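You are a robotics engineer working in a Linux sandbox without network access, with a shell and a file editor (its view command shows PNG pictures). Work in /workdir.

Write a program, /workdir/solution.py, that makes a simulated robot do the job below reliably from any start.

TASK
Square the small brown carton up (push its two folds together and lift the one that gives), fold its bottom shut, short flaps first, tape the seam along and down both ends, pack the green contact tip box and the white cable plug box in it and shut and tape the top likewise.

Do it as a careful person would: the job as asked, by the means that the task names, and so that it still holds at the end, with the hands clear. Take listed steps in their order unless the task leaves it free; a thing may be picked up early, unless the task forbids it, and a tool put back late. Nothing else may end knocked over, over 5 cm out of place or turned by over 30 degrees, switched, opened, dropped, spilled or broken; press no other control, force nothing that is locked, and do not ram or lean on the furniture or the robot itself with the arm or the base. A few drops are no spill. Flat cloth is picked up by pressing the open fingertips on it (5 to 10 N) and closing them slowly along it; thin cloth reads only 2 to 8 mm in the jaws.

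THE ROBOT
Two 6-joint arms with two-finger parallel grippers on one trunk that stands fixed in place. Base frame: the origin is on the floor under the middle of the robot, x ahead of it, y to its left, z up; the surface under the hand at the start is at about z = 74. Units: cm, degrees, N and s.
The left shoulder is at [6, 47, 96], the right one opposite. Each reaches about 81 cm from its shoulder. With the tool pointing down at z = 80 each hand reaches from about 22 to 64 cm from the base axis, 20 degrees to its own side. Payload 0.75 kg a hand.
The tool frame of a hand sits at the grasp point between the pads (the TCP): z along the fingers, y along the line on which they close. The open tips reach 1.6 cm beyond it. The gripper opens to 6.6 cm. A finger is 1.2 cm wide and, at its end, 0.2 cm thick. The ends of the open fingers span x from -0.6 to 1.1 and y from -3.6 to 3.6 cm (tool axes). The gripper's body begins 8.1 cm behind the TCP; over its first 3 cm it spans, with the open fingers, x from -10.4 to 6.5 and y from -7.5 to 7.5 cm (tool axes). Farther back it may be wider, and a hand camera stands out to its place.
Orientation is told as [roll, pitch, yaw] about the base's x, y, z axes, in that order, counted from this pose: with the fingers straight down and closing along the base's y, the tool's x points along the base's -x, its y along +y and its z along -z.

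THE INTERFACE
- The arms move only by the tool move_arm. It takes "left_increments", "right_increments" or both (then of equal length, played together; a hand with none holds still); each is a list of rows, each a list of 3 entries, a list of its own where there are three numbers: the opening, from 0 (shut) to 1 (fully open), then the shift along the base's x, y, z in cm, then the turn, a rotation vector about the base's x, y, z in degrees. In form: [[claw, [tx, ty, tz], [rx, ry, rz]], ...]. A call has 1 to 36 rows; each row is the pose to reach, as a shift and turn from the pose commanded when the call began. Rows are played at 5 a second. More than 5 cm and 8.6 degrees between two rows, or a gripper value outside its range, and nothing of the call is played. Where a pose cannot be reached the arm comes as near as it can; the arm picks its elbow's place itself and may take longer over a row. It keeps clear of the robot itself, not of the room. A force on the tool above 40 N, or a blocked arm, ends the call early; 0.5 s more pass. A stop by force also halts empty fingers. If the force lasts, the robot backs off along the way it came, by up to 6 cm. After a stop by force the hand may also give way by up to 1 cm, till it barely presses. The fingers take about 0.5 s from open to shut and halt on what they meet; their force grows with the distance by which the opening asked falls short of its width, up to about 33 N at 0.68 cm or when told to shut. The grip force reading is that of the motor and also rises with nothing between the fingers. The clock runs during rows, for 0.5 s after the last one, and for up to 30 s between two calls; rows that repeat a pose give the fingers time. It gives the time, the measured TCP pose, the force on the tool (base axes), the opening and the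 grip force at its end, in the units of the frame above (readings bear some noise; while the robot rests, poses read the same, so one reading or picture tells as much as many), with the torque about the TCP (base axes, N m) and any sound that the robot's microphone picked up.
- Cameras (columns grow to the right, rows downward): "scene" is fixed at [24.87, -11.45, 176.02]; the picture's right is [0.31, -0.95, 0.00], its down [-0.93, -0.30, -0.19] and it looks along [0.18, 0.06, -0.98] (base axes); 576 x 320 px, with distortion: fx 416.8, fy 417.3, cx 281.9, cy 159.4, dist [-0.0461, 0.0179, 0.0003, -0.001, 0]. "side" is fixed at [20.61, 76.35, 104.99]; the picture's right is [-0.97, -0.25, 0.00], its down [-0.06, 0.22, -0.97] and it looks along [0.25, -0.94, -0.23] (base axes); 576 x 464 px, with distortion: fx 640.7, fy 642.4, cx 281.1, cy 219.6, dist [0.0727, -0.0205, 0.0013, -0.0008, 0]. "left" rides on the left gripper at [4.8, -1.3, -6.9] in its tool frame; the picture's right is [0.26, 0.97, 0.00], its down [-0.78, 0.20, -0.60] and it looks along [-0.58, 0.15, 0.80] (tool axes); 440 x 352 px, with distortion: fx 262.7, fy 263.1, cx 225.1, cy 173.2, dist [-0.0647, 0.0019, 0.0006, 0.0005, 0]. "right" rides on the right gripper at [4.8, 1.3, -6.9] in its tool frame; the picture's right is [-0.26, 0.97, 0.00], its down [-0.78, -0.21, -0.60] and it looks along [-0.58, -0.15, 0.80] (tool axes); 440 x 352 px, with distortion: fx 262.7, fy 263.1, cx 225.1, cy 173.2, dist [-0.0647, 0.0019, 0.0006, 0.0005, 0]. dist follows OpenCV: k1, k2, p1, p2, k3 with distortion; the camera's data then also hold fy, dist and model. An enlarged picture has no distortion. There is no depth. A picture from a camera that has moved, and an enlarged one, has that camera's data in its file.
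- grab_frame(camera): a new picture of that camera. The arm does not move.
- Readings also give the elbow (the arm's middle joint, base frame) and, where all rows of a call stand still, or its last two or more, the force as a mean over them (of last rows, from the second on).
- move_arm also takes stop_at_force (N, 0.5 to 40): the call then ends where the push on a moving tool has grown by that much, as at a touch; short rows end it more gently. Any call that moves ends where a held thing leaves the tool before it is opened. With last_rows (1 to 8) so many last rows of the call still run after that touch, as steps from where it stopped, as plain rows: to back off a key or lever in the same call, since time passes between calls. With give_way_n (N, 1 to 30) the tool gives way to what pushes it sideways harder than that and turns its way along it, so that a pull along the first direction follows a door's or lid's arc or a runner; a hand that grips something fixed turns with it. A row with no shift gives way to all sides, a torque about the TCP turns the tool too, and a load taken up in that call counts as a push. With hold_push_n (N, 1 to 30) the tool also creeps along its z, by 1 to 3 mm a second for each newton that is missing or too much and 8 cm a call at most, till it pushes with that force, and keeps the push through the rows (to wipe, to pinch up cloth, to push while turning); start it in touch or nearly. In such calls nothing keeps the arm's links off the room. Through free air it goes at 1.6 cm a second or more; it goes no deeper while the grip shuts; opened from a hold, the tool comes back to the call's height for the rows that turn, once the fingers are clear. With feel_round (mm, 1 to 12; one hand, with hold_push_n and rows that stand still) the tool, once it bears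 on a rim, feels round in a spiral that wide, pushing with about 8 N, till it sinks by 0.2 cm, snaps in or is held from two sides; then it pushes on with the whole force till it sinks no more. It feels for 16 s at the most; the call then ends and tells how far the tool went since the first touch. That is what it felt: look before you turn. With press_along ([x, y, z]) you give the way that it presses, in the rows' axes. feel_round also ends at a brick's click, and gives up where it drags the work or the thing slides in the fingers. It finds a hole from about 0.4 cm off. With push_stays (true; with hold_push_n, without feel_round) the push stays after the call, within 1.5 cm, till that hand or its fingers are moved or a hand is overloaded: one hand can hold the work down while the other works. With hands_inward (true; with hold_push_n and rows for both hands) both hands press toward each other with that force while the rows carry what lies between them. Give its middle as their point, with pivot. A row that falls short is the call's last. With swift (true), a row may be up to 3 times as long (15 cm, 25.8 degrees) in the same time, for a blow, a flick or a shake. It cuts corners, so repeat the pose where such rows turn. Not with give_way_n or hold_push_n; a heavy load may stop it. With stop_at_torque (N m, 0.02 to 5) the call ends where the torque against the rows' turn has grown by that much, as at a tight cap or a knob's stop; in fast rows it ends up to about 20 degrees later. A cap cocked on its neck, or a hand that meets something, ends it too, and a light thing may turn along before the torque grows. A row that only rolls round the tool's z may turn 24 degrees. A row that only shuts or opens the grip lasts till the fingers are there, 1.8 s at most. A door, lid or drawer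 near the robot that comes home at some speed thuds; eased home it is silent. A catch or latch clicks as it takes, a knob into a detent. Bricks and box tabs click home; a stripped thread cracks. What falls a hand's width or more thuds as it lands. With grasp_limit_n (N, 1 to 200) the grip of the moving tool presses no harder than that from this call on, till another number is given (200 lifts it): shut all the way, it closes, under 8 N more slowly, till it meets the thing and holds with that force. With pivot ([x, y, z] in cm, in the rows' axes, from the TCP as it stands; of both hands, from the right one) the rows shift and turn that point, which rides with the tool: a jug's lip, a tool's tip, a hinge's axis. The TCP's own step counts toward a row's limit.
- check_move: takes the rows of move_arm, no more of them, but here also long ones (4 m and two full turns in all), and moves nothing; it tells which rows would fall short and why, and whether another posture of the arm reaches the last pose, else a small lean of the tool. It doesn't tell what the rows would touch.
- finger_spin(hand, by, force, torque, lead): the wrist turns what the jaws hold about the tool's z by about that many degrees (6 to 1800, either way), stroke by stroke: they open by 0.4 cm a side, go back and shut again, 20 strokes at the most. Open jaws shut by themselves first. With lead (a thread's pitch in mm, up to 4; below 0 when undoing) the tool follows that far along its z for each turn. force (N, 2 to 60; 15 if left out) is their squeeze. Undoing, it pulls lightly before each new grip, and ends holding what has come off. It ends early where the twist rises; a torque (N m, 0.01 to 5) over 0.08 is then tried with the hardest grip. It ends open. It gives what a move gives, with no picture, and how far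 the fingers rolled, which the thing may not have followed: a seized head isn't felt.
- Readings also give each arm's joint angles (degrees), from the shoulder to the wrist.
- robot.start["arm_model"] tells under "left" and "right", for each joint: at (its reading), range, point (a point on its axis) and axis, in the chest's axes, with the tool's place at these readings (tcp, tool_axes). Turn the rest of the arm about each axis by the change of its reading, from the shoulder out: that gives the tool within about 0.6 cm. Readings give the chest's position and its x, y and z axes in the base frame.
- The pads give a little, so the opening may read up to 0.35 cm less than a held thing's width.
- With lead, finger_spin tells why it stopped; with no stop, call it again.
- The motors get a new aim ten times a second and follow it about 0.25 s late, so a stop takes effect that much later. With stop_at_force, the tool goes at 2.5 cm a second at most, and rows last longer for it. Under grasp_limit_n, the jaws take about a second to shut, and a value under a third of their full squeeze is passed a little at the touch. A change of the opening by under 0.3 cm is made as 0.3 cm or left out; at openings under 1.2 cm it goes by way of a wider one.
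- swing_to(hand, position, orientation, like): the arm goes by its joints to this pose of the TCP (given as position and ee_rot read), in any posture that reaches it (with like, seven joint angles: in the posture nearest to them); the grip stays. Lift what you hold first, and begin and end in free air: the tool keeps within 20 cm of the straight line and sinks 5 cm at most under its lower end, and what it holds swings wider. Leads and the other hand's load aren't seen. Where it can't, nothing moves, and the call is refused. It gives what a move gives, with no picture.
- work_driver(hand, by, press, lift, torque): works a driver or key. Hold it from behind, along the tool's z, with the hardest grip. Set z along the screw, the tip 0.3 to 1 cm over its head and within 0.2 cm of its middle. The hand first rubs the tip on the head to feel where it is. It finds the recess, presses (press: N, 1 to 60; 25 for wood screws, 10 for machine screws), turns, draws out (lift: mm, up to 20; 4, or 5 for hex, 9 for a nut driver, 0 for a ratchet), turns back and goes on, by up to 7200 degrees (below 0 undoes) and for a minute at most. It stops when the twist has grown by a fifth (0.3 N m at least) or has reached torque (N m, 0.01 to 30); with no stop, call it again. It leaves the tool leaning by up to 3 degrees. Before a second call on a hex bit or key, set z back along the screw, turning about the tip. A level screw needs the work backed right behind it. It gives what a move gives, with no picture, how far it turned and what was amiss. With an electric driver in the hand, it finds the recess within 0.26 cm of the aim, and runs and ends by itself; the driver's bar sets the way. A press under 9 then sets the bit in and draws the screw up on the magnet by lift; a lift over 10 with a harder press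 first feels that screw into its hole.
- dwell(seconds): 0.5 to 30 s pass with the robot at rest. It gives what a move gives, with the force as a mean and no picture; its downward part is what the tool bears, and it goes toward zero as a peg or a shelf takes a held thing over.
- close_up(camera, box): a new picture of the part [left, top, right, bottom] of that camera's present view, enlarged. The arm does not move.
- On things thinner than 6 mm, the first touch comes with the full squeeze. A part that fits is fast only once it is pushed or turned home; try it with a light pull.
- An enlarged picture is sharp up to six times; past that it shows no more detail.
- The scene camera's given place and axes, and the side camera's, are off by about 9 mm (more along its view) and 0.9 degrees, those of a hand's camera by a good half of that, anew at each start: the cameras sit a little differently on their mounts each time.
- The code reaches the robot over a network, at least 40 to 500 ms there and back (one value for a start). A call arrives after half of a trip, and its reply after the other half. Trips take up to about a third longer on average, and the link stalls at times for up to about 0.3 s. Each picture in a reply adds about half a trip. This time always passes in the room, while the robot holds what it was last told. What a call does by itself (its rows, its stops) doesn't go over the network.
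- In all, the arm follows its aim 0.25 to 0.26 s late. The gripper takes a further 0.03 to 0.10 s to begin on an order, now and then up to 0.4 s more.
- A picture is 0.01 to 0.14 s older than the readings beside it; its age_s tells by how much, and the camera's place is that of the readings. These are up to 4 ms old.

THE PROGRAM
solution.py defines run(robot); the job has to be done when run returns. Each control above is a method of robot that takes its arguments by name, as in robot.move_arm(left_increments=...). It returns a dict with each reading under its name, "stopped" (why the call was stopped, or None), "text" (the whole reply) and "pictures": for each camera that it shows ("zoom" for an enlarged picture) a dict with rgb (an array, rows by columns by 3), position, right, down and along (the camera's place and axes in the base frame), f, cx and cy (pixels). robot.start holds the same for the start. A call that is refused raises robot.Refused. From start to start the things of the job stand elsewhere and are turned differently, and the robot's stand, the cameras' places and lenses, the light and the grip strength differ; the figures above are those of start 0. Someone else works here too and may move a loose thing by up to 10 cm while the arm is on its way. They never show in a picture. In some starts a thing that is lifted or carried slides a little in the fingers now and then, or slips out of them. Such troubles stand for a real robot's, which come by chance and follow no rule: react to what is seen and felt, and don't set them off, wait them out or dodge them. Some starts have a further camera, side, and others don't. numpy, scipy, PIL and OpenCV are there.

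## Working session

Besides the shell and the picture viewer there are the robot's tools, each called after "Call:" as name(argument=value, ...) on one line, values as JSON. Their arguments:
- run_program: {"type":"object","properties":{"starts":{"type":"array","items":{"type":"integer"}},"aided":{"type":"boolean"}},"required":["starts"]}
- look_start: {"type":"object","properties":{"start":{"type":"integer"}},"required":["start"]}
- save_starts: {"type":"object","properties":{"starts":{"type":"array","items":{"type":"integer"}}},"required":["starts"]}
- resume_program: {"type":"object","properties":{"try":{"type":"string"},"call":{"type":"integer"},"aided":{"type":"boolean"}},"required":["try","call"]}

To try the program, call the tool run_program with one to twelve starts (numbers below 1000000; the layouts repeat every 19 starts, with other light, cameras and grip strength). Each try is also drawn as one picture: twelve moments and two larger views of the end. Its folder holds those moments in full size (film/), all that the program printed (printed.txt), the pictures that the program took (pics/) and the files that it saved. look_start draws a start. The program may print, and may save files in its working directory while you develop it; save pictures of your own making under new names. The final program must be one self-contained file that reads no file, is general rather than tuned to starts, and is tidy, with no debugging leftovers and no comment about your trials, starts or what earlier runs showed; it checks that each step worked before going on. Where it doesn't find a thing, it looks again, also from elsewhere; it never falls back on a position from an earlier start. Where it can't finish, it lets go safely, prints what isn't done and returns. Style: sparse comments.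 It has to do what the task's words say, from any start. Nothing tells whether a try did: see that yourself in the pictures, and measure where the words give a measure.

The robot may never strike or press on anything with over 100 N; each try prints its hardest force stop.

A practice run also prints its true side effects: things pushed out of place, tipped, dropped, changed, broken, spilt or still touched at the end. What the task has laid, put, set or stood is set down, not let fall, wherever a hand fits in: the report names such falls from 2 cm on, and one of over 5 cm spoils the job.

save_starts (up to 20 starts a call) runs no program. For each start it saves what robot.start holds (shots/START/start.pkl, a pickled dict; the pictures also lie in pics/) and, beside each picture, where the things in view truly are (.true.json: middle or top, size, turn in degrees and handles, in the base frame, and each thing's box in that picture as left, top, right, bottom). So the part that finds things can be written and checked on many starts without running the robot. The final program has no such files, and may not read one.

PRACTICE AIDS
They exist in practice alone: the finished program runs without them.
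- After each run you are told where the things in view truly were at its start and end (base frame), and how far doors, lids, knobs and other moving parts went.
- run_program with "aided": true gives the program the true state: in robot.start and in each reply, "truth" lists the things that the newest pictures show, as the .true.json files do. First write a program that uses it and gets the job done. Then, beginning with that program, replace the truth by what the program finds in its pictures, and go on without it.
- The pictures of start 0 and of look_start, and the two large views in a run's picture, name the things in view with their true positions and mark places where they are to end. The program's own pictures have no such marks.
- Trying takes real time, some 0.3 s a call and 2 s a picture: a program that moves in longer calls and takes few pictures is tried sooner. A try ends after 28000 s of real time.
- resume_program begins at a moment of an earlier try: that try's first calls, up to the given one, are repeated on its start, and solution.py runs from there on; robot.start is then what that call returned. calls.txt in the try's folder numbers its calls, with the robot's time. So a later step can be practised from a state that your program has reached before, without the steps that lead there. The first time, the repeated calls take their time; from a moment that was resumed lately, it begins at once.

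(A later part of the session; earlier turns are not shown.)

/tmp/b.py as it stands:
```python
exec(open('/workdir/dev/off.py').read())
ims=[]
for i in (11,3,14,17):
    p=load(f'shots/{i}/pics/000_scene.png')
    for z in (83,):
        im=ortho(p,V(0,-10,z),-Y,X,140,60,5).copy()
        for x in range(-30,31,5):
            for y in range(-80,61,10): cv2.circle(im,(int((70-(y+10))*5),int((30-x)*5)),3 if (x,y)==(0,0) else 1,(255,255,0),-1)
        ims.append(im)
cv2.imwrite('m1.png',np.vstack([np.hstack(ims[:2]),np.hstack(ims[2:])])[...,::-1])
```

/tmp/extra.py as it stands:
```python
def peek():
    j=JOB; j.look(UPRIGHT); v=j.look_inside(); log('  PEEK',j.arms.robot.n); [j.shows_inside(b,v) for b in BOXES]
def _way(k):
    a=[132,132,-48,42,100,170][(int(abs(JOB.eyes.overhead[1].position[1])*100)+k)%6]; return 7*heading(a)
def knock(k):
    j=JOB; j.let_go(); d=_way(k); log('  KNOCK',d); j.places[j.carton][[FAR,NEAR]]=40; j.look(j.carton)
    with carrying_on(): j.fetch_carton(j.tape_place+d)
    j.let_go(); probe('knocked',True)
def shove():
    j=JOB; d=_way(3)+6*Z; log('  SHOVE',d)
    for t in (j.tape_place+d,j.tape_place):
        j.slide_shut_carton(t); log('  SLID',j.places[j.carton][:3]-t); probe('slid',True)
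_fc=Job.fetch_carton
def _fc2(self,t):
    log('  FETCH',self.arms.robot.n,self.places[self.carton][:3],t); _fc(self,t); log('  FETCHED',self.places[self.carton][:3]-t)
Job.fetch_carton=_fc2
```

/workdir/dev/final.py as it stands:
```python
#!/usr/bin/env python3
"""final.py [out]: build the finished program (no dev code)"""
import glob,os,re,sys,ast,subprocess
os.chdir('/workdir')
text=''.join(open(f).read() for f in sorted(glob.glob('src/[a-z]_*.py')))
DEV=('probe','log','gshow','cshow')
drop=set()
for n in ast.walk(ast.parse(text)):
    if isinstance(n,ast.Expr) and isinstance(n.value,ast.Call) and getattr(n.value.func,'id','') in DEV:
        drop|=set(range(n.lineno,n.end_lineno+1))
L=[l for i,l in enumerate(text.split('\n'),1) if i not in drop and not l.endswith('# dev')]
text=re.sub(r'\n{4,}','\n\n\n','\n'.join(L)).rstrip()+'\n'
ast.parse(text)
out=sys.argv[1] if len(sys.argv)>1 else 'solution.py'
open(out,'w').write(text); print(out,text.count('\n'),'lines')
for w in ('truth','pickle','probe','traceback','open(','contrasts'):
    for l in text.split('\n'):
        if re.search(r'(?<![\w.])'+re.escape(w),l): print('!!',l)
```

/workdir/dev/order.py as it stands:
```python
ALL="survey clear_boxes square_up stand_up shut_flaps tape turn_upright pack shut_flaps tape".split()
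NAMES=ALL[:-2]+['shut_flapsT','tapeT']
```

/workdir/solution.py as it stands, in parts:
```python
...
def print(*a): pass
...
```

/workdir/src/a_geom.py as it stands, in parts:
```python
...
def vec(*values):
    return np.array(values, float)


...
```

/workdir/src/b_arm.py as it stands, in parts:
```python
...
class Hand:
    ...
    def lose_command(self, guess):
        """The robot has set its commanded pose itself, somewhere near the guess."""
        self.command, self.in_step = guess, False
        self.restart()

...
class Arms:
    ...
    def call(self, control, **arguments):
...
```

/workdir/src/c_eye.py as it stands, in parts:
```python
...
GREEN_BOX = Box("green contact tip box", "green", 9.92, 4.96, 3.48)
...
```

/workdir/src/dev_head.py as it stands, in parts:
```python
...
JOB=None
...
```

View /workdir/m1.png

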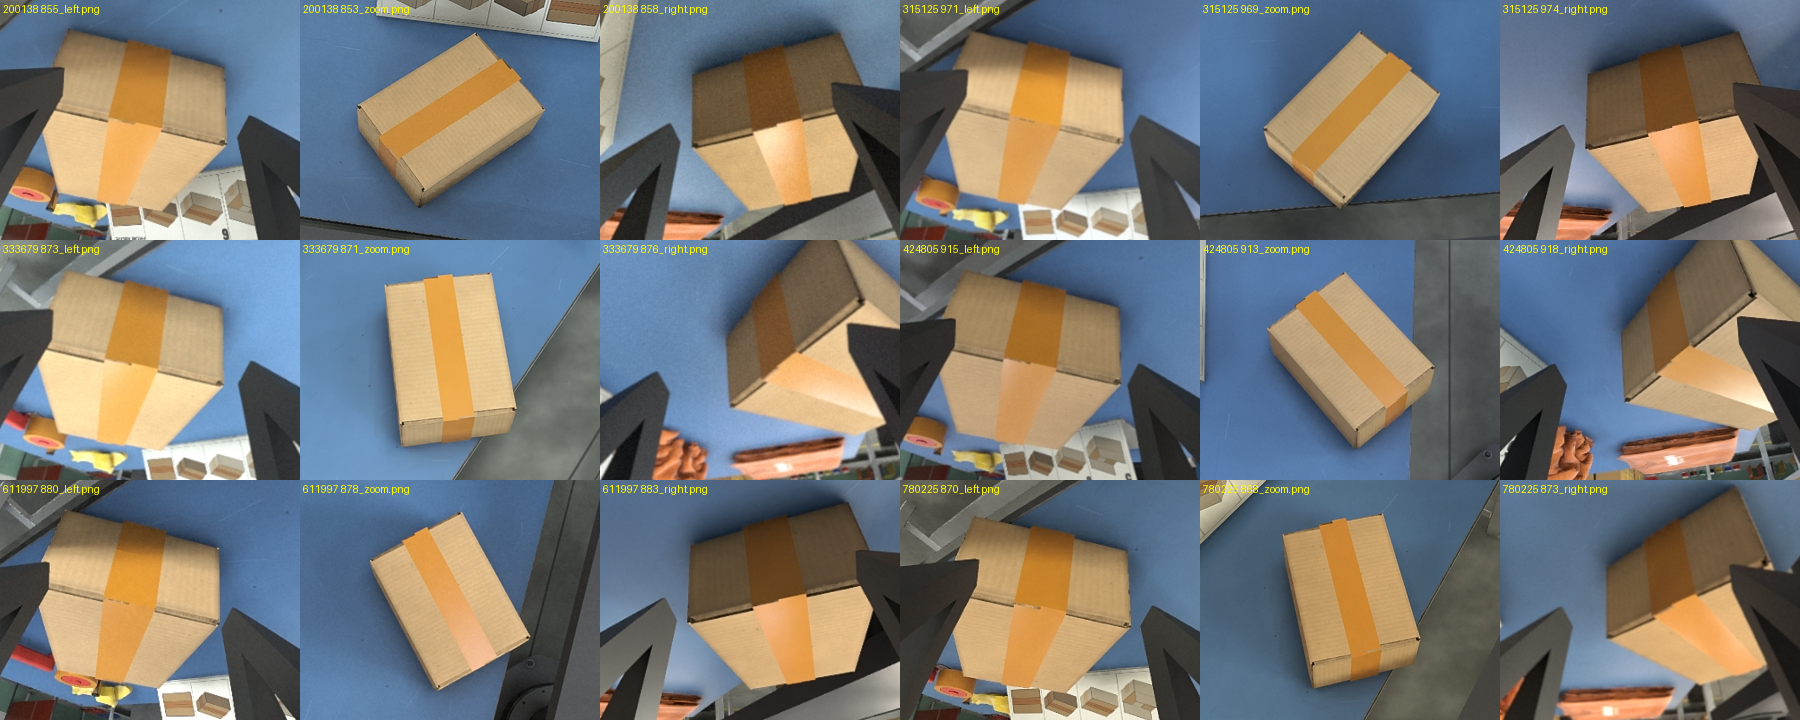

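```bash
cd /workdir; cat src/f_*.py; tail -40 runs/109_start424805/log.txt | cut -c1-220
```

```text
    # ------------------------------------------------------------ taping

    def slide_gun(self):
        """Take a fallen gun by its handle and slide it round toward its own place; tip it over if it stands on edge."""
        hand, gun = self.right, self.gun
        on_edge = gun in GUNS_ON_EDGE

        def grips():
            place = self.places[gun]
            for slant, lean, from_end, roll in product((0, 12, -12), (20, 0, -20, -40), (5.5, 8.5), (180, 0)):
                point = on_table(place) + rot(Z, place[2]) @ np.maximum(on_handle(gun, from_end), (-99, -99, 2.5))
                grip = Pose(point, rot(heading(place[2]), slant) @ aim(place[2], lean, roll))
                path = [shifted(grip, 8 * Z, OPEN), grip]
                off_roll = np.linalg.norm(point + OUTLINE @ grip.R.T - gun.at(place)[0].mean(axis=0), axis=1).min()
                if off_roll > 7.5 and hand.plan(path)[0] > 0:
                    yield path

        def paths():
            place = self.places[gun]
            for turn, (above, grip) in product((0, 40, -40, 80, -80, 120, -120, 180), grips()):
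                target = self.gun_home + vec(-2, 0, turn + (gun.pitch if on_edge else 0))
                way = [self.carried(gun, grip, place + wrap(target - place) * done) for done in (0.25, 0.5, 0.75, 1)]
                axis = heading(target[2])
                tipped = [Pose(turned(way[-1].p, axis, angle, on_table(target)), rot(axis, angle) @ way[-1].R)
                          for angle in range(25, 66, 10)]
                way += [pose for pose in tipped if on_edge and pose.p[2] + (OUTLINE[2:] @ pose.R[2]).min() > TABLE + 1.2]
                if min(self.off_carton(pose.p + OUTLINE @ pose.R.T) for pose in (grip, *way)) > 0.5:
                    yield [above, grip, *way, backed(way[-1], 8)]

        def nearer():
            roll = gun.at(self.places[gun])[0]
            top = vec(*roll.mean(axis=0)[:2], roll[:, 2].max())
            return top, [self.places[gun] + 7 * heading(bearing(hand.shoulder - top))]

        if not any(hand.plan(path)[0] > 1 for path in paths()):
            return self.drag(hand, gun, nearer, 0)
        _, grip, *way, away = self.approach(gun, lambda: {hand: hand.choose(paths(), 5)})[hand]
        self.grip_handle(grip, 3.2 if on_edge else 2.15)
        self.arms.move({hand: way + way[-1:]}, 1.5, 4)
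        probe("slid", True)
        self.arms.grip(hand, 5.5)
        self.arms.move({hand: away}, 1.5)

    def grip_handle(self, grip, width=2.15):
        hand = self.right
        self.arms.move({hand: shifted(grip, 4.5 * Z)})
        self.arms.settle(hand)
        self.arms.move({hand: [grip] * 2}, 1.0)
        probe("gun", True)
        self.handle_width = self.arms.grip(hand, 0)
        if abs(self.handle_width / width - 1) > 0.11:
            log("  width", hand.width)
            self.release_handle(grip)
            raise Trouble("cannot take hold of the tape gun")

    def release_handle(self, grip):
        self.right.free()
        self.arms.grip(self.right, 5.3)
        self.arms.move({self.right: shifted(grip, 7 * Z)})

    def handle_end(self, gun, place, height):
        return on_table(place, height) + rot(Z, place[2]) @ (on_handle(gun, 2) * vec(1, 1, 0))

    def overturn_gun(self):
        """Lift a gun that lies plate up by its handle's end, till it hangs from the fingers, and lay it down the other way."""
        hand, gun = self.right, self.gun

        def lifting(roll, pull):
            end = self.handle_end(gun, self.places[gun], 2.3)
            grip, top = Pose(end, aim(self.places[gun][2], 0, roll)), 31.5 * Z + pull * heading(bearing(hand.shoulder - end))
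            return [shifted(grip, 8 * Z, OPEN), grip, shifted(grip, 10 * Z), shifted(grip, top)]

        def laying(roll):
            yaw, end = self.gun_home[2], self.handle_end(GUN, self.gun_home, 2.5)
            return [Pose(end + ahead * heading(yaw) + up * Z, aim(yaw, lean, roll + 180)) for ahead, up, lean in HANDLE_WAY]

        rolls = [roll for roll in (0, 180) if hand.plan(laying(roll))[0] > 0]
        if not any(hand.plan(lifting(roll, 16))[0] > 1 for roll in rolls):
            return self.slide_gun()
        _, grip, *lift = self.approach(gun, lambda: {hand: hand.choose(
            lifting(roll, pull) for pull in (0, 8, 16) for roll in rolls)})[hand]
        path = laying(0 if grip.R[:, 0] @ heading(self.places[gun][2]) < 0 else 180)
        self.grip_handle(grip)
        hand.take(None, 2.5, np.zeros(3))
        self.arms.move({hand: lift}, 1.5)
        self.arms.travel({hand: path}, TABLE + 28)
        self.arms.move({hand: path[1:] + path[-1:]}, 1.2, 4)
        probe("laid", True)
        self.release_handle(path[-1])

    def gun_grips(self, place, up, opening=None):
        """Paths down to the handle. The gun turns to suit fingers that are a little askew, which the wrist may need."""
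        for askew in (0, 4, -4, 8, -8):
            grip = Pose(on_table(place) + rot(Z, place[2]) @ self.gun_hold.p, rot(Z, place[2] + askew) @ GUN_HOLD.R)
            if self.off_carton(grip.p + OUTLINE @ grip.R.T) > 1:
                yield [shifted(grip, vec(-0.2, 0, 1) * up, opening), grip]

    def can_take_gun(self, place):
        return any(self.right.plan(path)[0] > 1 for path in self.gun_grips(place, 9))

    def ready_gun(self):
        """Get the gun to lie on its plate, where the hand can take it."""
        self.gun_hold = held(9)
        for _ in range(TRIES):
            self.find_gun()
            if self.gun is GUN and self.can_take_gun(self.places[GUN]):
                return
            if self.gun_home is None:
                self.gun_home = vec(self.work_place[0] + 12, self.places[GUN][1], 0)
            with carrying_on():
                self.overturn_gun() if self.gun is OVERTURNED_GUN else self.slide_gun()
            self.withdraw(self.right)
        raise Trouble("the tape gun lies where it cannot be taken")

    def take_gun(self):
        self.ready_gun()
        hand = self.right
        grip = self.approach(GUN, lambda: {hand: hand.choose(self.gun_grips(self.places[GUN], 9, 5.3), 4)})[hand][1]
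        if self.gun_home is None:
            self.gun_home = self.places[GUN]
        self.grip_handle(grip)
        hand.take(GUN, 2.5, vec(4, 1, 0) @ GUN_HOLD.R, (block((-18.4, 11.6), (-7.3, 5.3), (-1, 5.3)) - GUN_HOLD.p) @ GUN_HOLD.R)

    def put_gun_back(self):
        hand = self.right
        above, grip = hand.choose(self.gun_grips(self.gun_home, 4), 4)
        if hand.at.p[1] > -55 and hand.at.p[2] > 85:
            self.arms.travel({hand: self.hanging()}, self.on_rim(0, 0, 4)[2])
        self.arms.travel({hand: [above, grip]}, 78)
        self.arms.settle(hand)
        self.arms.press({hand: shifted(grip, -0.2 * Z)}, speed=0.8)
        self.release_handle(grip)

    def gun_is_home(self):
        return self.gun is GUN and (np.abs(wrap(self.places[GUN] - self.gun_home)) < (2.5, 2.5, 16)).all()

    def return_gun(self):
        """Get the gun to lie where it was taken from."""
        for _ in range(4):
            if self.right.holds is GUN:
                with carrying_on():
                    self.put_gun_back()
                if self.right.busy:
                    continue
            self.find_gun()
            if self.gun_home is None or self.gun_is_home():
                self.gun_home = None
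                return
            self.take_gun()
        raise Trouble("the tape gun is not back in its place")

    def roller_at(self, step, off=0.0):
        """The gun is pulled from right to left, head down, its handle leading."""
        along, up, lean = step[:3]
        back = heading(self.places[self.carton][2])
        across = np.cross(back, Z)
        first, last, tilt = self.gun_slant
        lean, tilt = np.interp(lean, (-30, 0, 65), (first, 0, last)), np.interp(lean, (0, 65), (0, tilt))
        gun = rot(back, tilt) @ rot(across, lean) @ np.column_stack([-Z, back, across])
        creep = np.interp(along, (-13, 2, 10, 13), (0.55, 0.45, 0.15, -0.25))  # on the top the roller creeps toward the robot
        sag = 0.15 if self.carton is UPRIGHT else -0.1
        roller = self.on_rim(along, creep, up + sag) - (off * unit(self.roller_push(step)) if any(step[3:]) else 0)
        return Pose(roller + gun @ (self.gun_hold.p - ROLLER), gun @ self.gun_hold.R)

    def roller_push(self, step):
        return step[3] * heading(self.places[self.carton][2]) + step[4] * Z

    def hanging(self):
        """Here the gun can turn between lying and hanging, low over the table and clear of the carton."""
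        turn = rot(Z, self.tape_place[2] - self.places[self.carton][2])
        return Pose(vec(self.work_place[0] + 7, -60, 100), turn @ self.roller_at((0, 0, 3)).R)

    def slant_gun(self):
        """Lean the gun less at the walls, or tilt it sideways at the last one, only as far as the arm needs."""
        lasts = (65, 0), (65, 4), (60, 0), (63, 8), (56, 4), (56, 8), (56, 12)
        for (last, tilt), first in product(lasts, (-30, -20, -10, 0)):
            self.gun_slant = first, last, tilt
            path = [self.hanging(), *map(self.roller_at, TAPE_WAY)]
            if self.right.plan(path)[0] > 5 and self.right.stretch(path[1]) < 57.5:
                break
        log("  tilt", self.gun_slant, self.right.plan(path)[0])
        return path

    def see_hold(self, views):
        """Add an overhead view, and find from all so far how the gun has drooped and slid in the fingers."""
        def gun(x):
            return [(corners - held(*x).p) @ held(*x).R for corners in HANGING_GUN.solids]

        tool, usual = self.right.at, vec(9, 0, 0, 0)
        view = self.eyes.view_round([tool.p + corners @ tool.R.T for corners in gun(usual)], 7)
        views.append(view.moved(tool.R.T, (view.position - tool.p) @ tool.R))
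        x, unsure, fitting = fit_outlines(lambda x: (views, [gun(x)]), usual, vec(6, 1, 2, 0.5), [HANGING_GUN], 3)
        log("  hold", x, unsure, fitting)
        pickle.dump(({'zoom': {k: v for k, v in view.__dict__.items() if k != 'colours'}}, tuple(tool), self.arms.robot.truth, self.places[self.carton]), open(f'gun_{self.arms.robot.n}.pkl', 'wb'))  # dev
        if len(views) > 1 and fitting > 0.45 and unsure[0] < 1.5 and unsure[2] < 0.8 and abs(x[2]) < 2.5:
            self.gun_hold = held(*x)
            return True
        return False

    def bring_gun(self):
        self.arms.travel({self.right: self.slant_gun()}, 79)
        views = []
        for step in ((21, -2, -20), (19, -3, 5), (21, 2, -30), (20, -2, -8)):
            pose = shifted(self.roller_at(step), 4 * heading(self.places[self.carton][2] - 90))
            if self.right.plan([self.right.goal, pose])[0] > 3:
                self.arms.move({self.right: [pose] * 2})
                if self.see_hold(views):
                    return
        raise Trouble("the tape gun does not sit well in the hand")

    def lower_gun(self):
        """Go down beside the first wall. A roller that touches something already hangs lower than it was seen to."""
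        hand, seen_at, rips = self.right, self.right.goal, self.arms.rips
        _, far, near, *_ = self.slant_gun()
        self.arms.move({hand: far})
        self.arms.move({hand: [near] * 2}, 1.0)
        gshow(TAPE_WAY[0][:2])
        if self.arms.rips > rips or hand.at.p[2] > near.p[2] + 1.2:
            self.arms.move({hand: [far, shifted(seen_at, 4 * Z)]}, 1.5)
            raise Trouble("the tape gun has slid in the fingers")

    def anchor(self):
        """Hold the carton down beside the seam, out of the gun's way."""
        hand = self.left
        path = hand.choose([by_corner(self.on_rim(-9, 6.5, up), self.toward(azimuth, lean), 0) for up in (4, 0.3)]
                           for lean in (55, 45) for azimuth in (-50, -42, -58))
        if hand.busy:
            self.arms.move({hand: [shifted(hand.goal, 2 * Z), backed(shifted(hand.goal, 2 * Z), 4)]}, 1.5)
        self.arms.travel({hand: path}, self.on_rim(0, 0, 3)[2])
        self.arms.bear_down(hand, path[1], 20)
        hand.busy = True
        probe("anchor" + F(), True)
        self.look(self.carton)

    def roll(self, steps, in_the_way):
        """Roll tape onto one face, following the card and pressing harder where no tape is heard to come."""
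        hand, roller, force = self.right, (ROLLER - self.gun_hold.p) @ self.gun_hold.R, self.roller_push(steps[0])
        on_top = force[2] < -2
        inward = -Z if on_top else heading(bearing(force))
        depth, lead, laid, silent = 0, np.zeros(3), 0, 0
        if not on_top:
            self.arms.settle(hand)
            gshow(((15.5, -14.3)[steps[0][0] < 0], 9))
        for step in steps:
            if on_top and in_the_way and step[0] < 4:
                if self.folded < TAPED:
                    raise Trouble("no tape is heard to come off the roll")
                self.anchor()
                in_the_way = False
            pose, rips = self.roller_at(step), self.arms.rips
            # Pressing on the spot swings the gun in the fingers, so on the top that is the last resort.
            for deeper in (0.2, 0.2, 0.4) if silent else (0,) if on_top and laid else (0, 0.2, 0.4):
                if hand.width < self.handle_width - 0.12:
                    raise Trouble("the tape gun has slid in the fingers")
                self.arms.move({hand: [shifted(pose, (depth + deeper) * inward + lead)] * 2}, 1.0, 4, {hand: (force, roller)})
                gshow((round(step[0], 1), step[1], round(depth + deeper, 1), lead.round(1)))
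                miss = hand.at.p - pose.p + (hand.at.R - pose.R) @ roller
                if miss @ inward > 2.1 or np.linalg.norm(miss) > 3.5:
                    raise Trouble("the roller has left the seam")
                depth = np.clip(miss @ inward, -0.8, 1.1)
                lead = np.clip(lead - 0.6 * (miss - (miss @ inward) * inward), -1, 1)
                if self.arms.rips > rips:
                    break
            laid += self.arms.rips > rips
            silent = 0 if self.arms.rips > rips else silent + 1
            if on_top and laid > 1:
                self.folded = TAPED
            if silent > 2:
                raise Trouble("no tape is heard to come off the roll")

    def lay_tape(self):
        """Pass along the seam. The left hand makes way once the tape holds the flaps."""
        self.look(self.carton)
        in_the_way = self.left.busy
        if not in_the_way:
            self.anchor()
        self.bring_gun()
        self.lower_gun()
        passed = list(TAPE_WAY[:2])
        try:
            for push, steps in groupby(TAPE_WAY[2:], lambda step: step[3:]):
                steps = list(steps)
                passed += steps
                if any(push):
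                    self.roll(steps, in_the_way)
                else:
                    self.arms.move({self.right: [*map(self.roller_at, steps)]}, 1.0, 4)
                    gshow(steps[-1][:2])
        except Trouble:
            here = min(range(len(passed)), key=lambda i: np.linalg.norm(self.roller_at(passed[i]).p - self.right.at.p))
            self.arms.move({self.right: [self.roller_at(step, 3) for step in passed[here::-1]]}, 1.5)
            raise

    def leave_carton(self):
        if self.left.busy:
            self.arms.press({self.left: shifted(self.left.goal, 4 * Z)})
            self.left.free()
        self.floor = self.on_rim(0, 0, 4)[2]
        self.rest(self.left)

    def tape_contrast(self, view, spots):
        """For each spot of the seam, how much deeper its colour is than that of the card to either side."""
        rows = vec(*[[self.on_rim(along, across, up) for across in (-1.2, -0.8, 0.8, 1.2, -6.5, -5.5, -4.5, 4.5, 5.5, 6.5)]
                     for along, up in spots])
        depths = sample(view.colours.warmth + 2 * view.colours.redness, view.project(rows))
        cards = [row[row > 0.15] for row in depths[:, 4:]]
        contrast = vec(*[np.median(seam) - np.median(card) if len(card) > 1 else 0 for seam, card in zip(depths[:, :4], cards)])
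        log("  tape", contrast if len(contrast) == 11 else (contrast.min().round(2), np.median(contrast).round(2), contrast.argmin()))
        return contrast

    def is_taped(self, tail):
        """Look at each end with a hand's camera, and at the top with all three, as the tape may glare in one."""
        self.look(self.carton)
        top = [(along, 0) for along in range(-10, 11, 2)]
        taped = self.tape_contrast(self.eyes.view_round(self.carton.at(self.places[self.carton])), top) > 0.1
        for hand in (self.left, self.right):
            middle = self.on_rim(12.35 * hand.side, 0, -3)
            inward = self.places[self.carton][2] + 90 + 90 * hand.side
            aside = np.sign(wrap(bearing(middle - hand.shoulder) - inward))
            view = self.view_of(hand, middle, (25, 15, 35), 26, [inward + aside * angle for angle in (0, 20, 40)])
            self.rest(hand)
            end = self.tape_contrast(view, [(12.35 * hand.side, -down) for down in np.arange(0.9, tail, 0.15)])
            if end.min() < max(0.1, np.median(end) / 2):
                return False
            taped |= self.tape_contrast(view, top) > 0.1
        return taped.all()

    def slide_shut_carton(self, target):
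        """Bottom up it is too tall and light to be dragged by its top."""
        if self.carton is UPTURNED:
            self.slide_carton(target)
        else:
            self.drag(self.right, UPRIGHT, lambda: (self.on_rim(0, -5, 0), [target]), OPEN)

    def tape(self):
        if self.folded < TAPED and not self.left.busy:
            self.shut_flaps()
        passes = 0
        for _ in range(TRIES):
            if self.folded < TAPED:
                self.check_level(self.left)
            with carrying_on():
                self.take_gun()
                self.lay_tape()
                passes += 1
                self.leave_carton()
            with carrying_on():
                self.return_gun()
            if self.right.busy:
                break
            if self.folded == TAPED:
                self.leave_carton()
                if self.is_taped(4.9 if passes < 2 else 3.1):
                    return
            self.look(self.carton)
            if not self.is_at(self.tape_place, 2):
                if self.folded < TAPED:
                    break
                self.slide_shut_carton(self.tape_place)
        raise Trouble("the seam is not taped all along")
   836 (-14.3, -0.3) roller [-14.7   0.6   0.7] dev [-1. 11.  1.] e [-0.1  0.1  1. ] w 2.17 c [ 47.5 -12.6 133. ] lag [0.3 0.1 1.3]
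   839 (-14.3, 9) roller [-14.3   0.8   0.2] dev [-1. 11.  1.] e [0.  0.1 0. ] w 2.17 c [ 47.5 -12.6 133. ] lag [0.2 0.1 3.7]
  >> 840 heard: rip
   841 (-13.5, -0.3, 0, array([0., 0., 0.])) roller [-13.9   0.8  -0.9] dev [-1. 11. -2.] e [ 0.1  0.  -0.6] w 2.20 c [ 47.5 -12.6 133. ] lag [ 1.5 -0.7  4.3]
  >> 842 heard: rip
   843 (-13.5, -1.9, np.float64(0.1), array([-0.1, -0. ,  0.3])) roller [-13.9   0.7  -1.9] dev [-1. 11. -4.] e [ 0.1 -0.1  0.1] w 2.20 c [ 47.5 -12.6 133. ] lag [ 1.5 -0.5  1.7]
   845 (-13.5, -3.5, np.float64(0.3), array([-0.1, -0.1,  0.1])) roller [-13.8   0.5  -3.2] dev [-2. 11. -3.] e [ 0.1 -0.1  0.6] w 2.20 c [ 47.5 -12.6 133. ] lag [ 1.6 -0.5  1.1]
  >> 846 heard: rip
   847 (-13.5, -3.5, np.float64(0.5), array([-0.1, -0.1, -0.2])) roller [-13.7   0.6  -4.1] dev [-2. 12. -4.] e [-0.1 -0.1  0.2] w 2.24 c [ 47.5 -12.6 133. ] lag [ 1.7 -0.4  3.4]
  >> 848 heard: snap
   849 (-19, 5) roller [-19.4   0.7   4.3] dev [-2. 12. -3.] e [ 0.2 -0.1 -0.8] w 2.24 c [ 47.5 -12.6 133. ] lag [ 0.  -0.6  3.8]
  >> 854 stopped in row 14 (right hand): the held thing left the tool; the commanded pose is now the measured one
  RETRY a thing slipped out of the fingers return_gun>put_gun_back>_travel2>travel>move>_play2>play
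  see 859 tape  2 [ 59.  -62.8  15.4] 
  see 859 tape  2 [ 58.8 -63.2  41.9] 
  see 859 tape  2 [ 59.4 -62.9  40.4] 
  see 859 tape  2 None near [ 53. -61. -28.] 
  see 859 tape  2 [  55.5  -61.1 -147.7] 
  gun lies 0 [ 58.95 -62.8   15.42] None
  see 862 tape  2 [ 59.  -62.8  15.4] 
  see 862 tape  2 [ 58.8 -63.2  41.5] 
  see 862 tape  2 [ 59.4 -62.9  40.4] 
  see 862 tape  2 None near [ 53. -61. -28.] 
  see 862 tape  2 None near [  56.  -61. -148.] 
  gun lies 0 [ 58.96 -62.81  15.37] None
  see 865 tape  1 [ 58.5 -62.5  17.1] [ 0.3 -0.4  0.1]
   869 gun l[-0.   -0.04 -0.05] r[-0.02 -0.37 -0.05] 
  see 878 tape  2 [ 59.9 -59.1  -9.1] 
  see 878 tape  2 [ 59.9 -59.4  16.6] 
  see 878 tape  2 [ 60.6 -60.   13.2] 
  see 878 tape  2 None near [  53.  -52. -132.] 
  see 878 tape  2 [  59.   -53.8 -163.4] 
  gun lies 0 [ 59.92 -59.11  -9.12] None
  see 881 carto 1 [ 47.9 -12.7 -47.5  -1.8  90.   90.   90.   90. ] [ 0.4  0.  -0.5]
  tape [0.33 0.35 0.38 0.4  0.41 0.42 0.44 0.45 0.45 0.46 0.46]
  tape (np.float64(0.52), np.float64(0.53), np.int64(24))
  tape [0.28 0.27 0.28 0.28 0.29 0.29 0.29 0.29 0.28 0.27 0.28]
  tape (np.float64(0.41), np.float64(0.42), np.int64(16))
  tape [-0.38 -0.37 -0.32 -0.27 -0.21 -0.06  0.02  0.09  0.18  0.26  0.32]
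MARK tapeT 889
```

```bash
cd /workdir; sed -n '/MARK survey/,/MARK clear/p' runs/109_start424805/log.txt | cut -c1-200; cat src/g_*.py
```

```text
MARK survey 47
  lay 36.67 [ 48.67  -8.42 -90.  ] [ 47.67 -15.   -68.  ] [ 47.67   3.81 -80.  ]
  see 49 green 1 [ 48.9  16.  -72.8] [0.3 0.3 0.2]
   54 gripped 4.93 l[-0.02  0.02  0.38] r[-0.18  0.2  -0.34] 
  see 60 green 1 [ 42.4  22.7 -59.4] [0.2 0.1 0.6]
  see 62 white 1 [ 63.4   6.2 -92.3] [ 0.3  0.  -0.3]
   64 touch F l[-8.  5. 21.] r[-1. -1.  0.] l[-0.23 -0.19 -0.02] r[-0.16  0.23 -0.43] 
   65 drag F l[ 9. -7. 12.] r[-0.  0.  1.] l[ 0.09  0.05 -0.02] r[-0.16  0.23 -0.43] 
  see 67 white 1 [ 59.1   9.8 -90.9] [0.4 0.  0.1]
  see 69 white 1 [ 59.1   9.9 -90.9] [0.4 0.1 0.1]
   71 touch F l[-3.  2. 26.] r[-1.  0. -0.] l[ 0.06  0.33 -0.13] r[-0.14  0.22 -0.46] 
   72 drag F l[10. -8. 12.] r[-1.  1. -0.] l[ 0.   -0.07 -0.06] r[-0.14  0.22 -0.46] 
  see 74 white 1 [ 54.3  12.9 -90.8] [0.4 0.  0.2]
  see 76 white 1 [ 54.3  13.2 -90.7] [0.4 0.3 0.3]
   78 gripped 0 l[ 0.83 -0.04  2.65] r[-0.14  0.22 -0.46] 
  see 82 white 1 [ 54.  13. -91.] [ 0.3  0.1 -0. ]
   87 gripped 5.46 l[-0.03  0.1  -0.22] r[-0.12  0.2  -0.49] 
  see 93 white 1 [ 61.8  19.7 -74.2] [0.2 0.5 0.8]
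MARK clear_boxes 95

    # ------------------------------------------------------------ packing

    def at_end_wall(self, hand, place, height, roll=None, back=0.0):
        """Fingertips on the hand's own end wall: spread and square to it they hold, shut and aslant they are a pivot."""
        inward = -hand.side * heading(place[2])
        if roll is None:
            R = rot(inward, -45 * (hand is self.right)) @ aim(bearing(inward), 55)
        else:
            R = rot(inward, roll) @ aim(bearing(inward), 90 - 8 * cos(roll))
        contact = on_table(place, height) - (12.35 + back + 0.6 * abs(R[:, 0] @ inward)) * inward
        return Pose(contact - TIP * R[:, 2], R, 0 if roll is None else 6)

    def clamp(self, driver, way):
        """Take the carton between the hands along way(), a list of places, heights and rolls of the driving hand."""
        hands = (self.left, self.right)

        def poses(step, back=0.0, up=0.0):
            place, height, roll = step
            return {hand: self.at_end_wall(hand, place, height + up, roll if hand is driver else None, back) for hand in hands}

        def paths():
            steps = [poses(way()[0], 4, 3), *map(poses, way()), poses(way()[-1], 3, 3)]
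            return {hand: [step[hand] for step in steps] for hand in hands}

        self.approach(self.carton, paths)
        self.arms.move(poses(way()[0], 1.8))
        self.arms.settle(*hands)
        self.places[self.carton][:2] -= 0.7 * driver.side * heading(self.places[self.carton][2])[:2]
        steps = way()
        self.arms.move({driver: poses(steps[0])[driver]}, 0.8)
        for part in [steps[:1] * 2] + [steps[i:i + 4] for i in range(1, len(steps), 4)]:
            push = {hand: (-13 * hand.side * heading(part[-1][0][2]), TIP * Z) for hand in hands}
            self.arms.move({hand: [poses(step)[hand] for step in part] for hand in hands}, 1.2, 5, push)
            cshow(f"clamp {part[-1][2]:.0f}")
        self.arms.move({hand: [poses(steps[-1], *away)[hand] for away in ((0.5, 0), (3, 0), (3, 3))] for hand in hands}, 1.0)
        self.places[self.carton][:3] = steps[-1][0]

    def slide_carton(self, target):
        def way():
            start = self.places[UPTURNED][:3]
            return [(start + (target - start) * done, 13.5, 0) for done in np.linspace(0, 1, 9)]

        self.clamp(self.left, way)

    def turn_upright(self):
        def roll():
            start = self.places[UPTURNED][:3]
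            return [(start + (self.pack_place - start) * done,
                     np.interp(done, (0, 0.1, 0.2, 0.7, 0.95, 1), (11.15, 14, 16, 16, 10, 7.3)), 180 - sense * 180 * done)
                    for done in np.linspace(0, 1, 21)]

        if not self.stands_open(UPRIGHT):
            self.look(UPTURNED)
            if not self.is_at(self.pack_place):
                self.slide_carton(self.pack_place)
            sense = np.sign(self.right.q[4])
            self.places[UPRIGHT] = vec(*self.pack_place, *UNFOLDED)
            self.clamp(self.right, roll)
        if not self.stands_open(UPRIGHT):
            raise Trouble("the carton does not stand open side up")
        self.floor, self.folded = 96, BRACED

    def pack_box(self, box, tilt):
        """The gripper only just fits the opening, so it is tilted to set a box down at one side."""
        hand = self.left

        def path():
            lean = np.clip(self.box_lean, 18, 27)
            R = rot(heading(self.places[UPRIGHT][2]), tilt) @ self.toward(0, lean)
            down = Pose(self.on_rim(0.5, 9.2 * sin(tilt), 0), R)
            down = shifted(down, (TABLE + 2 * BOARD - hand.lowest(down)) * Z)
            aside = np.sign(tilt) * heading(self.places[UPRIGHT][2] + 90)
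            return {hand: [Pose(self.on_rim(-2.5, 0, 10.5 + box.size[2]), self.toward(0, lean + 5))] + [
                shifted(down, up * Z + off * aside) for up, off in ((11, 0.5), (6, 0.5), (4, -0.3), (1.5, -0.3), (0, 0))]}

        self.pick_box(box, (20, 26, 12, 33))
        *entry, down = self.approach(UPRIGHT, path)[hand]
        try:
            self.arms.move({hand: entry[1]})
            self.arms.settle(hand)
            probe("entry" + F(), True)
            self.arms.move({hand: entry[2:4]}, 1.2)
            probe("entry" + F(), True)
            self.arms.press({hand: down}, {hand: (-3 * Z, TIP * Z)}, 0.8)
            probe("down" + F(), True, 'left')
            if hand.at.p[2] > down.p[2] + 1.5:
                raise Trouble(f"the {box.name} does not go down into the carton")
            hand.free()
            self.arms.grip(hand, OPEN)
        finally:
            self.arms.move({hand: [pose for pose in entry[:0:-1] if pose.p[2] > hand.at.p[2]] + entry[:1]}, 1.5)
        probe("out" + F(), True, 'left')
        log(things(self.arms.robot.truth).get(box.name))
        self.rest(hand)

    def shows_inside(self, box, view):
        colours, opening = view.colours, self.between_walls(view, UPRIGHT, UPRIGHT.size[2] + FLAP)
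        pale = colours.warmth < 0.55 * np.median(colours.warmth[opening])
        shows = colours.green if box is GREEN_BOX else pale & (colours.light > 50) & ~closed(colours.green, 25)
        parts = blobs(shows & opening & self.between_walls(view, UPRIGHT, box.size[2]), 5)
        area = parts[0].sum() / view.scale(on_table(self.places[UPRIGHT], box.size[2])) ** 2 if parts else 0
        log("  inside", box.name, area)
        return area > 12

    def look_inside(self):
        place = self.places[UPRIGHT]
        view = self.view_of(self.left, on_table(place, 4), (0, 5, 10, 15), 42, [place[2]])
        self.rest(self.left)
        return view

    def is_packed(self, box):
        """A flap can hide a box from overhead, so one that is gone from its place is also looked for with the hand."""
        self.look(UPRIGHT)
        if self.shows_inside(box, self.eyes.view_round(UPRIGHT.at(self.places[UPRIGHT]))):
            return True
        return not self.glance(box) and self.shows_inside(box, self.look_inside())

    def pack(self):
        for box, tilt in ((GREEN_BOX, 22), (WHITE_BOX, -18)):
            if not self.is_packed(box):
                self.pack_box(box, tilt)
        if not all(map(self.is_packed, BOXES)):
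            raise Trouble("a box is not to be seen in the carton")
```

```bash
cd /workdir; sed -n '/MARK survey/,$p' runs/108_start424805/log.txt | cut -c1-200 | head -50; cat src/dev_head.py | sed -n '/def restore/,/^def run/p' | head -60; sed -n '/^def run/,$p' src/dev_head.py; sed -n '55,72p' runs/108_start424805/calls.txt | cut -c1-200
```

```text
MARK survey 47
  lay 36.67 [ 48.67  -8.42 -90.  ] [ 47.67 -15.   -68.  ] [ 47.67   3.81 -80.  ]
  see 49 green 1 [ 48.8  15.8 -72.9] [0.2 0.1 0.1]
   54 gripped 4.93 l[-0.17 -0.12  0.21] r[-0.16  0.18 -0.4 ] 
  see 60 green 1 [ 42.3  22.8 -59.8] [0.1 0.2 0.2]
  see 62 white 1 None near [ 63.   6. -92.] 
  see 63 white 2 [ 68.2   3.6 -93.6] [0.3 0.  0.4]
  RETRY the left hand cannot reach its work attempt>clear_boxes>pick_box>drag>approach>paths>choose
  RETRY the left hand cannot reach its work attempt>clear_boxes>pick_box>drag>approach>paths>choose
  RETRY the left hand cannot reach its work attempt>clear_boxes>pick_box>drag>approach>paths>choose
  RETRY the left hand cannot reach its work attempt>clear_boxes>pick_box>drag>approach>paths>choose
  RETRY the left hand cannot reach its work attempt>clear_boxes>pick_box>drag>approach>paths>choose
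FAILED the left hand cannot reach its work @ attempt>clear_boxes>pick_box>drag>approach>paths>choose
def restore(robot,b):
    hs,cor,o,d,n,rips,sizes=undump(b); job=Job.__new__(Job); job.gun=GUN; job.flaps_knocked=False; job.__dict__.update(d); job.gun_slant=(0,65,0)
    for bx,s in zip(BOXES,sorted(sizes,key=lambda s:s[0])): bx.__init__(bx.name,bx.colour,*s)
    A=job.arms=Arms.__new__(Arms); A.robot=Spy(robot,n); A.rips=rips
    for x in hs:
        h=Hand.__new__(Hand); h.__dict__.update(x); setattr(A,h.name,h); setattr(job,h.name,h)
    E=job.eyes=Eyes.__new__(Eyes); E.arms=A; E.corrections,E.calibrated=cor; v=View.__new__(View); v.__dict__.update(o); E.overhead=('scene',v,None); return job
def mark(name):
    JOB.arms.robot.dwell(seconds=0.5)
    open(f'state_{name}.bin','wb').write(dump(JOB)); log('MARK',name,JOB.arms.robot.n)
def pick(robot):
    S=robot.start
    if 'arm_model' in S and S.get('clock',0)==0: return next((p for p in PLANS if not p[1]),PLANS[0])
    def far(p):
        hs,_,o,*_=undump(base64.b64decode(p[1]))
        if 'left_joint angles' in S: return sum(np.abs(np.delete(S[h['name']+'_joint angles'],2)-h['motors']).sum() for h in hs)
        c=vec(*next(iter(S['pictures'].values()))['position']); return min(np.linalg.norm(c-o['position']),*(np.linalg.norm(c-h['reading'][0]) for h in hs))
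    return min((p for p in PLANS if p[1]),key=far)
def run(robot):
def run(robot):
    global JOB,STATE
    STEPS,STATE=pick(robot)
    JOB=restore(robot,base64.b64decode(STATE)) if STATE else Job(Spy(robot))
    try:
        for i,s in enumerate(STEPS):
            eval(s if "(" in s else f"attempt({s})",globals(),{n:getattr(JOB,n) for n in dir(JOB)})
            mark(''.join(c for c in s if c.isalnum() or c=='_')+('T' if JOB.carton is UPRIGHT and s not in('pack','turn_upright') else ''))
            if s=='survey': log('  lay',JOB.edge,JOB.flat_place,JOB.work_place,JOB.pack_place)
    except Exception as e: log('FAILED',traceback.format_exc()[-500:] if not isinstance(e,Trouble) else str(e)+' @ '+'>'.join(f.name for f in traceback.extract_tb(e.__traceback__)[2:]))
if MOCK:
    def _sq(self):
        if self.places[FLAT][3]<80: self.break_open(); self.bend_over()
    Job.square_up=_sq
    def _cb(self):
        for b in BOXES*2: self.places[b]=self.parking(b)[0]
        for i,b in ((6,GREEN_BOX),(7,WHITE_BOX)): w=self.arms.robot.r.world; w[i]=(b.at(self.places[b])[0],w[i][1])
    Job.mock_clear=_cb
    def _sg(self,v): self.gun_hold=held(11,0,0); return True
    _fg=Job.find_gun
    Job.find_gun=lambda self: self.rest(self.right) if GUN in self.places else _fg(self)
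    Job.see_hold=_sg
    _ro=Job.roll
    def _ro2(self,*a):
        old=Hand.at; Hand.at=property(lambda s:s.goal)
        try: _ro(self,*a)
        finally: Hand.at=old
    Job.roll=_ro2
    _lg=Job.lower_gun
    def _lg2(self):
        old=Hand.at; Hand.at=property(lambda s:s.goal)
        try: _lg(self)
        finally: Hand.at=old
    Job.lower_gun=_lg2
    Job.tape_contrast=lambda self,*a:np.array([1.])
    Job.check_level=lambda self,*a:None
    def _so(self,c):
        if c in self.places: self.carton=c; self.rest(self.left,self.right)
        return self.carton is c
    Job.stands_open=_so
    _PK=set(); _pb=Job.pack_box
    def _pb2(self,b,t): _pb(self,b,t); _PK.add(b)
    Job.pack_box=_pb2; Job.is_packed=lambda self,b: b in _PK
    _call=Arms.call
    def _call2(self,c,**k): n=self.rips; r=_call(self,c,**k); self.rips=n+('lower_gun' not in [f.name for f in traceback.extract_stack()]); return r
    Arms.call=_call2
    _gl=Job.glance
    Job.glance=lambda self,thing,*h: _gl(self,thing,*h) if thing in BOXES and not STATE else True
    _se=Job.search; Job.search_sleeve=lambda self: self.places[FLAT]
    Job.search=lambda self,thing: self.places[thing] if thing in self.places and (STATE or thing is not FLAT and thing not in BOXES) else _se(self,thing)
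_play=Arms.play
def _play2(self,rows):
    try: return _play(self,rows)
    finally:
        t=self.robot.last.get('stopped') or ''
        if 'blocked' in t or 'force' in t:
            i=int((re.findall(r'row (\d+)',t) or [1])[0])-1
            for h in rows: log('  stoplag',h.name,i,len(rows[h]),rows[h][min(i,len(rows[h])-1)].p-h.reading.p,h.at.p,h.motors.round())
Arms.play=_play2
def F():
    r=JOB.arms.robot.last or JOB.arms.robot.start; return f" F l{vec(*r['left_ft_force']).round()} r{vec(*r['right_ft_force']).round()}"
def rec(tag=''):
    r=JOB.arms.robot.last
    for h in (JOB.left,JOB.right):
        q=h.solve(h.command,h.motors)
        if q is not None: open('dq.txt','a').write(json.dumps([h.name,str(tag),(q-h.motors).tolist(),h.motors.tolist(),list(r[h.name+'_ft_force']),list(r[h.name+'_moment']),h.lag.tolist()])+'\n')
def gshow(tag,cam='scene'):
    r=JOB.arms.robot; h=JOB.right; F_=F(); r.grab_frame(camera=cam); T=things(r.truth); g=T.get('red tape gun')
    if MOCK or not g or 'centre' not in g: log('  ',r.n,tag,errs(h),F_); return
    C=vec(*g['centre']); H=vec(*g['handles'][0]); G=h.at.R@GUN_HOLD.R.T; d=vec(9.35,1.65,0.1)
    def f(x):
        M=Rotation.from_rotvec(x).as_matrix()@G; e=[*((M@d-(C-H))/0.06),(np.degrees(np.arccos(M[2,2]))-g['tilt'])/0.4,*(G.T@x/vec(.02,.2,.2))]
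        e.append(np.hypot(M[0,0],M[1,0])*wrap(bearing(M[:,0])-g['yaw'])/0.4); return e
    x=least_squares(f,np.zeros(3)).x; M=Rotation.from_rotvec(x).as_matrix()@G; P=H+M@vec(23.15,-3.3,0)
    c=true_place(JOB.carton,r.truth) if 'c' in T else JOB.places[JOB.carton]
    if JOB.carton is UPRIGHT: pass
    yaw=c[2]+180*round((JOB.places[JOB.carton][2]-c[2])/180)
    log('  ',r.n,tag,'roller',((P-on_table(c,JOB.carton.size[2]))@rot(Z,yaw)).round(1),'dev',(G.T@np.degrees(x)).round(),'e',(h.at.p-h.goal.p).round(1),'w',h.width,'c',c.round(1),'lag',(h.command.p-h.reading.p).round(1))
def cshow(tag):
    r=JOB.arms.robot; f=F(); r.grab_frame(camera='scene'); T=things(r.truth); c=T.get('c',{})
    log('  ',r.n,tag,errs(JOB.left),errs(JOB.right),f,c.get('centre'),c.get('yaw'),c.get('tilt'))
55 123.4 s move_arm
56 127.0 s move_arm
57 129.3 s move_arm
58 130.9 s move_arm
59 132.2 s move_arm
60 132.6 s grab_frame
61 139.3 s move_arm
62 139.6 s grab_frame
63 140.0 s close_up
64 142.5 s move_arm
65 144.9 s move_arm
66 147.0 s move_arm
67 153.5 s move_arm
68 156.4 s move_arm
69 158.8 s move_arm
70 161.0 s move_arm
71 163.2 s move_arm
72 166.2 s move_arm
```

```bash
cd /workdir; cat >> /tmp/extra.py <<'E'
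def resync():
    j=JOB; j.arms.call('dwell',seconds=0.5)
    for h in (j.left,j.right): h.lose_command(h.reading)
    j.places[GREEN_BOX]=vec(42.3,22.8,-59.8)
E
dev/b.py 'resync() clear_boxes@108/424805:survey'
```

```text
resume 108_start424805 47
```

Call:
resume_program(try="108_start424805", call=61, aided=true)

```text
start 424805: the program ran to its end; ended at 225 s after 48 calls; force stops 0; side effects: none; picture: runs/110_start424805/film.png
truly, at the start (base frame, cm): green contact tip box middle [48.6, 15.7, 75.7], turned 107.0 degrees; small brown carton inside top [49.5, -16.7, 82.8], turned -91.0 degrees; white cable plug box middle [63.1, 6.2, 76.2], turned -92.0 degrees; small brown carton back bottom flap middle [44.2, -33.6, 75.2], turned to 0.0 degrees (shut 90.0, open 0.0); small brown carton right bottom flap middle [44.5, -37.1, 74.5], turned to -0.0 degrees (shut 90.0, open 0.0); small brown carton back wall middle [53.6, -33.8, 75.2], turned to 178.0 degrees (shut 90.0, open 0.0); small brown carton right wall middle [53.5, -37.3, 74.5], turned to 2.0 degrees (shut 90.0, open 0.0); small brown carton front bottom flap middle [44.5, -16.6, 74.2], turned to 0.0 degrees (shut 90.0, open 0.0); small brown carton left bottom flap middle [45.0, -13.1, 74.9], turned to 0.0 degrees (shut 90.0, open 0.0); small brown carton back top flap middle [63.0, -34.0, 75.2], turned to 0.0 degrees (shut 90.0, open 0.0); small brown carton right top flap middle [62.5, -37.5, 74.5], turned to -0.0 degrees (shut 90.0, open 0.0); small brown carton left wall middle [54.0, -13.3, 74.9], turned to 2.0 degrees (shut 90.0, open 0.0); small brown carton front top flap middle [63.3, -17.0, 74.2], turned to 0.0 degrees (shut 90.0, open 0.0); small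 brown carton left top flap middle [63.0, -13.5, 74.9], turned to 0.0 degrees (shut 90.0, open 0.0); red tape gun middle [54.8, -59.8, 76.9], turned -13.0 degrees; folded orange t-shirt middle [61.0, 41.6, 76.9], turned -89.0 degrees
truly, at the end (base frame, cm): small brown carton middle [53.9, -16.8, 74.2], turned -91.0 degrees; green contact tip box middle [42.2, 22.6, 75.7], turned 120.0 degrees; small brown carton inside top [49.5, -16.7, 82.8], turned -91.0 degrees; white cable plug box middle [62.5, 18.2, 76.2], turned -84.0 degrees; small brown carton right bottom flap middle [44.5, -37.1, 74.5], turned to -0.0 degrees (shut 90.0, open 0.0)
truly, parts that move: small brown carton back bottom flap turns from 90 (shut) to 0 (open) degrees: 0 at the start, 0 to 0 on the way, 0 at the end; small brown carton right bottom flap turns from 90 (shut) to 0 (open) degrees: -0 at the start, -0 to -0 on the way, -0 at the end; small brown carton back wall turns from 90 (shut) to 0 (open) degrees: 178 at the start, 178 to 178 on the way, 178 at the end; small brown carton right wall turns from 90 (shut) to 0 (open) degrees: 2 at the start, 2 to 2 on the way, 2 at the end; small brown carton front bottom flap turns from 90 (shut) to 0 (open) degrees: 0 at the start, 0 to 0 on the way, 0 at the end; small brown carton left bottom flap turns from 90 (shut) to 0 (open) degrees: 0 at the start, 0 to 0 on the way, 0 at the end; small brown carton back top flap turns from 90 (shut) to 0 (open) degrees: 0 at the start, 0 to 0 on the way, 0 at the end; small brown carton right top flap turns from 90 (shut) to 0 (open) degrees: -0 at the start, -0 to -0 on the way, -0 at the end
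```

```bash
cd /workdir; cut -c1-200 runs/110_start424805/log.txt
```

```text
MARK resync 49
  see 52 white 1 None near [ 63.   6. -92.] 
  see 53 white 2 None near [ 63.   6. -92.] 
  see 57 white 2 [68.2  3.6 86.6] [0.3 0.  0.6]
  see 59 white 1 [68.1  3.7 86.4] [0.2 0.1 0.4]
   61 touch F l[-5.  4. 18.] r[ 0. -0.  0.] l[-0.13 -0.4  -0.09] r[-0.01  0.09 -0.11] 
   62 drag F l[ 8. -5. 11.] r[ 0. -1.  0.] l[-0.02 -0.21  0.01] r[-0.01  0.09 -0.11] 
  see 64 white 1 [64.7  6.9 94.2] [0.3 0.  0.2]
  see 66 white 1 [64.5  7.  93.5] [ 0.1  0.1 -0.5]
   68 touch F l[-4.  2. 20.] r[ 0.  1. -1.] l[-0.1   0.3  -0.16] r[-0.03  0.05 -0.12] 
   69 drag F l[ 9. -7. 12.] r[-0.  0. -1.] l[-0.03  0.05 -0.04] r[-0.02  0.09 -0.12] 
  see 71 white 1 [59.9 10.1 94.3] [0.3 0.  0.3]
  see 73 white 1 [59.8 10.5 95. ] [0.2 0.4 1. ]
   77 gripped 0 l[ 1.07 -0.46  2.68] r[-0.02  0.09 -0.12] 
  see 81 white 1 None near [60. 11. 95.] 
  see 82 white 2 [59.6 10.  95.6] [0.2 0.1 1.6]
   87 gripped 5.46 l[ 0.33 -0.21  0.7 ] r[-0.02  0.09 -0.12] 
  see 93 white 1 [ 62.7  18.5 -83.3] [0.2 0.3 0.7]
MARK clear_boxes 95
```

```bash
cd /workdir; dev/final.py; python3 dev/unused.py; awk '{ if (length($0)>128) print FILENAME": "FNR }' solution.py; cp solution.py /tmp/final_111.py; python3 - <<'E'
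import random
r=random.SystemRandom()
print([19*r.randrange(100,52000)+l for l in (12,13,14,15,16,17,18,1,3,11,0,6)])
E
```

```text
solution.py 2143 lines
unused ['_', 'run']
undefined ['refusal', 'trouble']
longest [128, 128, 127, 127, 127, 127, 127, 127]
[901467, 431940, 568285, 847339, 721408, 450754, 203508, 965410, 181035, 200917, 283822, 279173]
```

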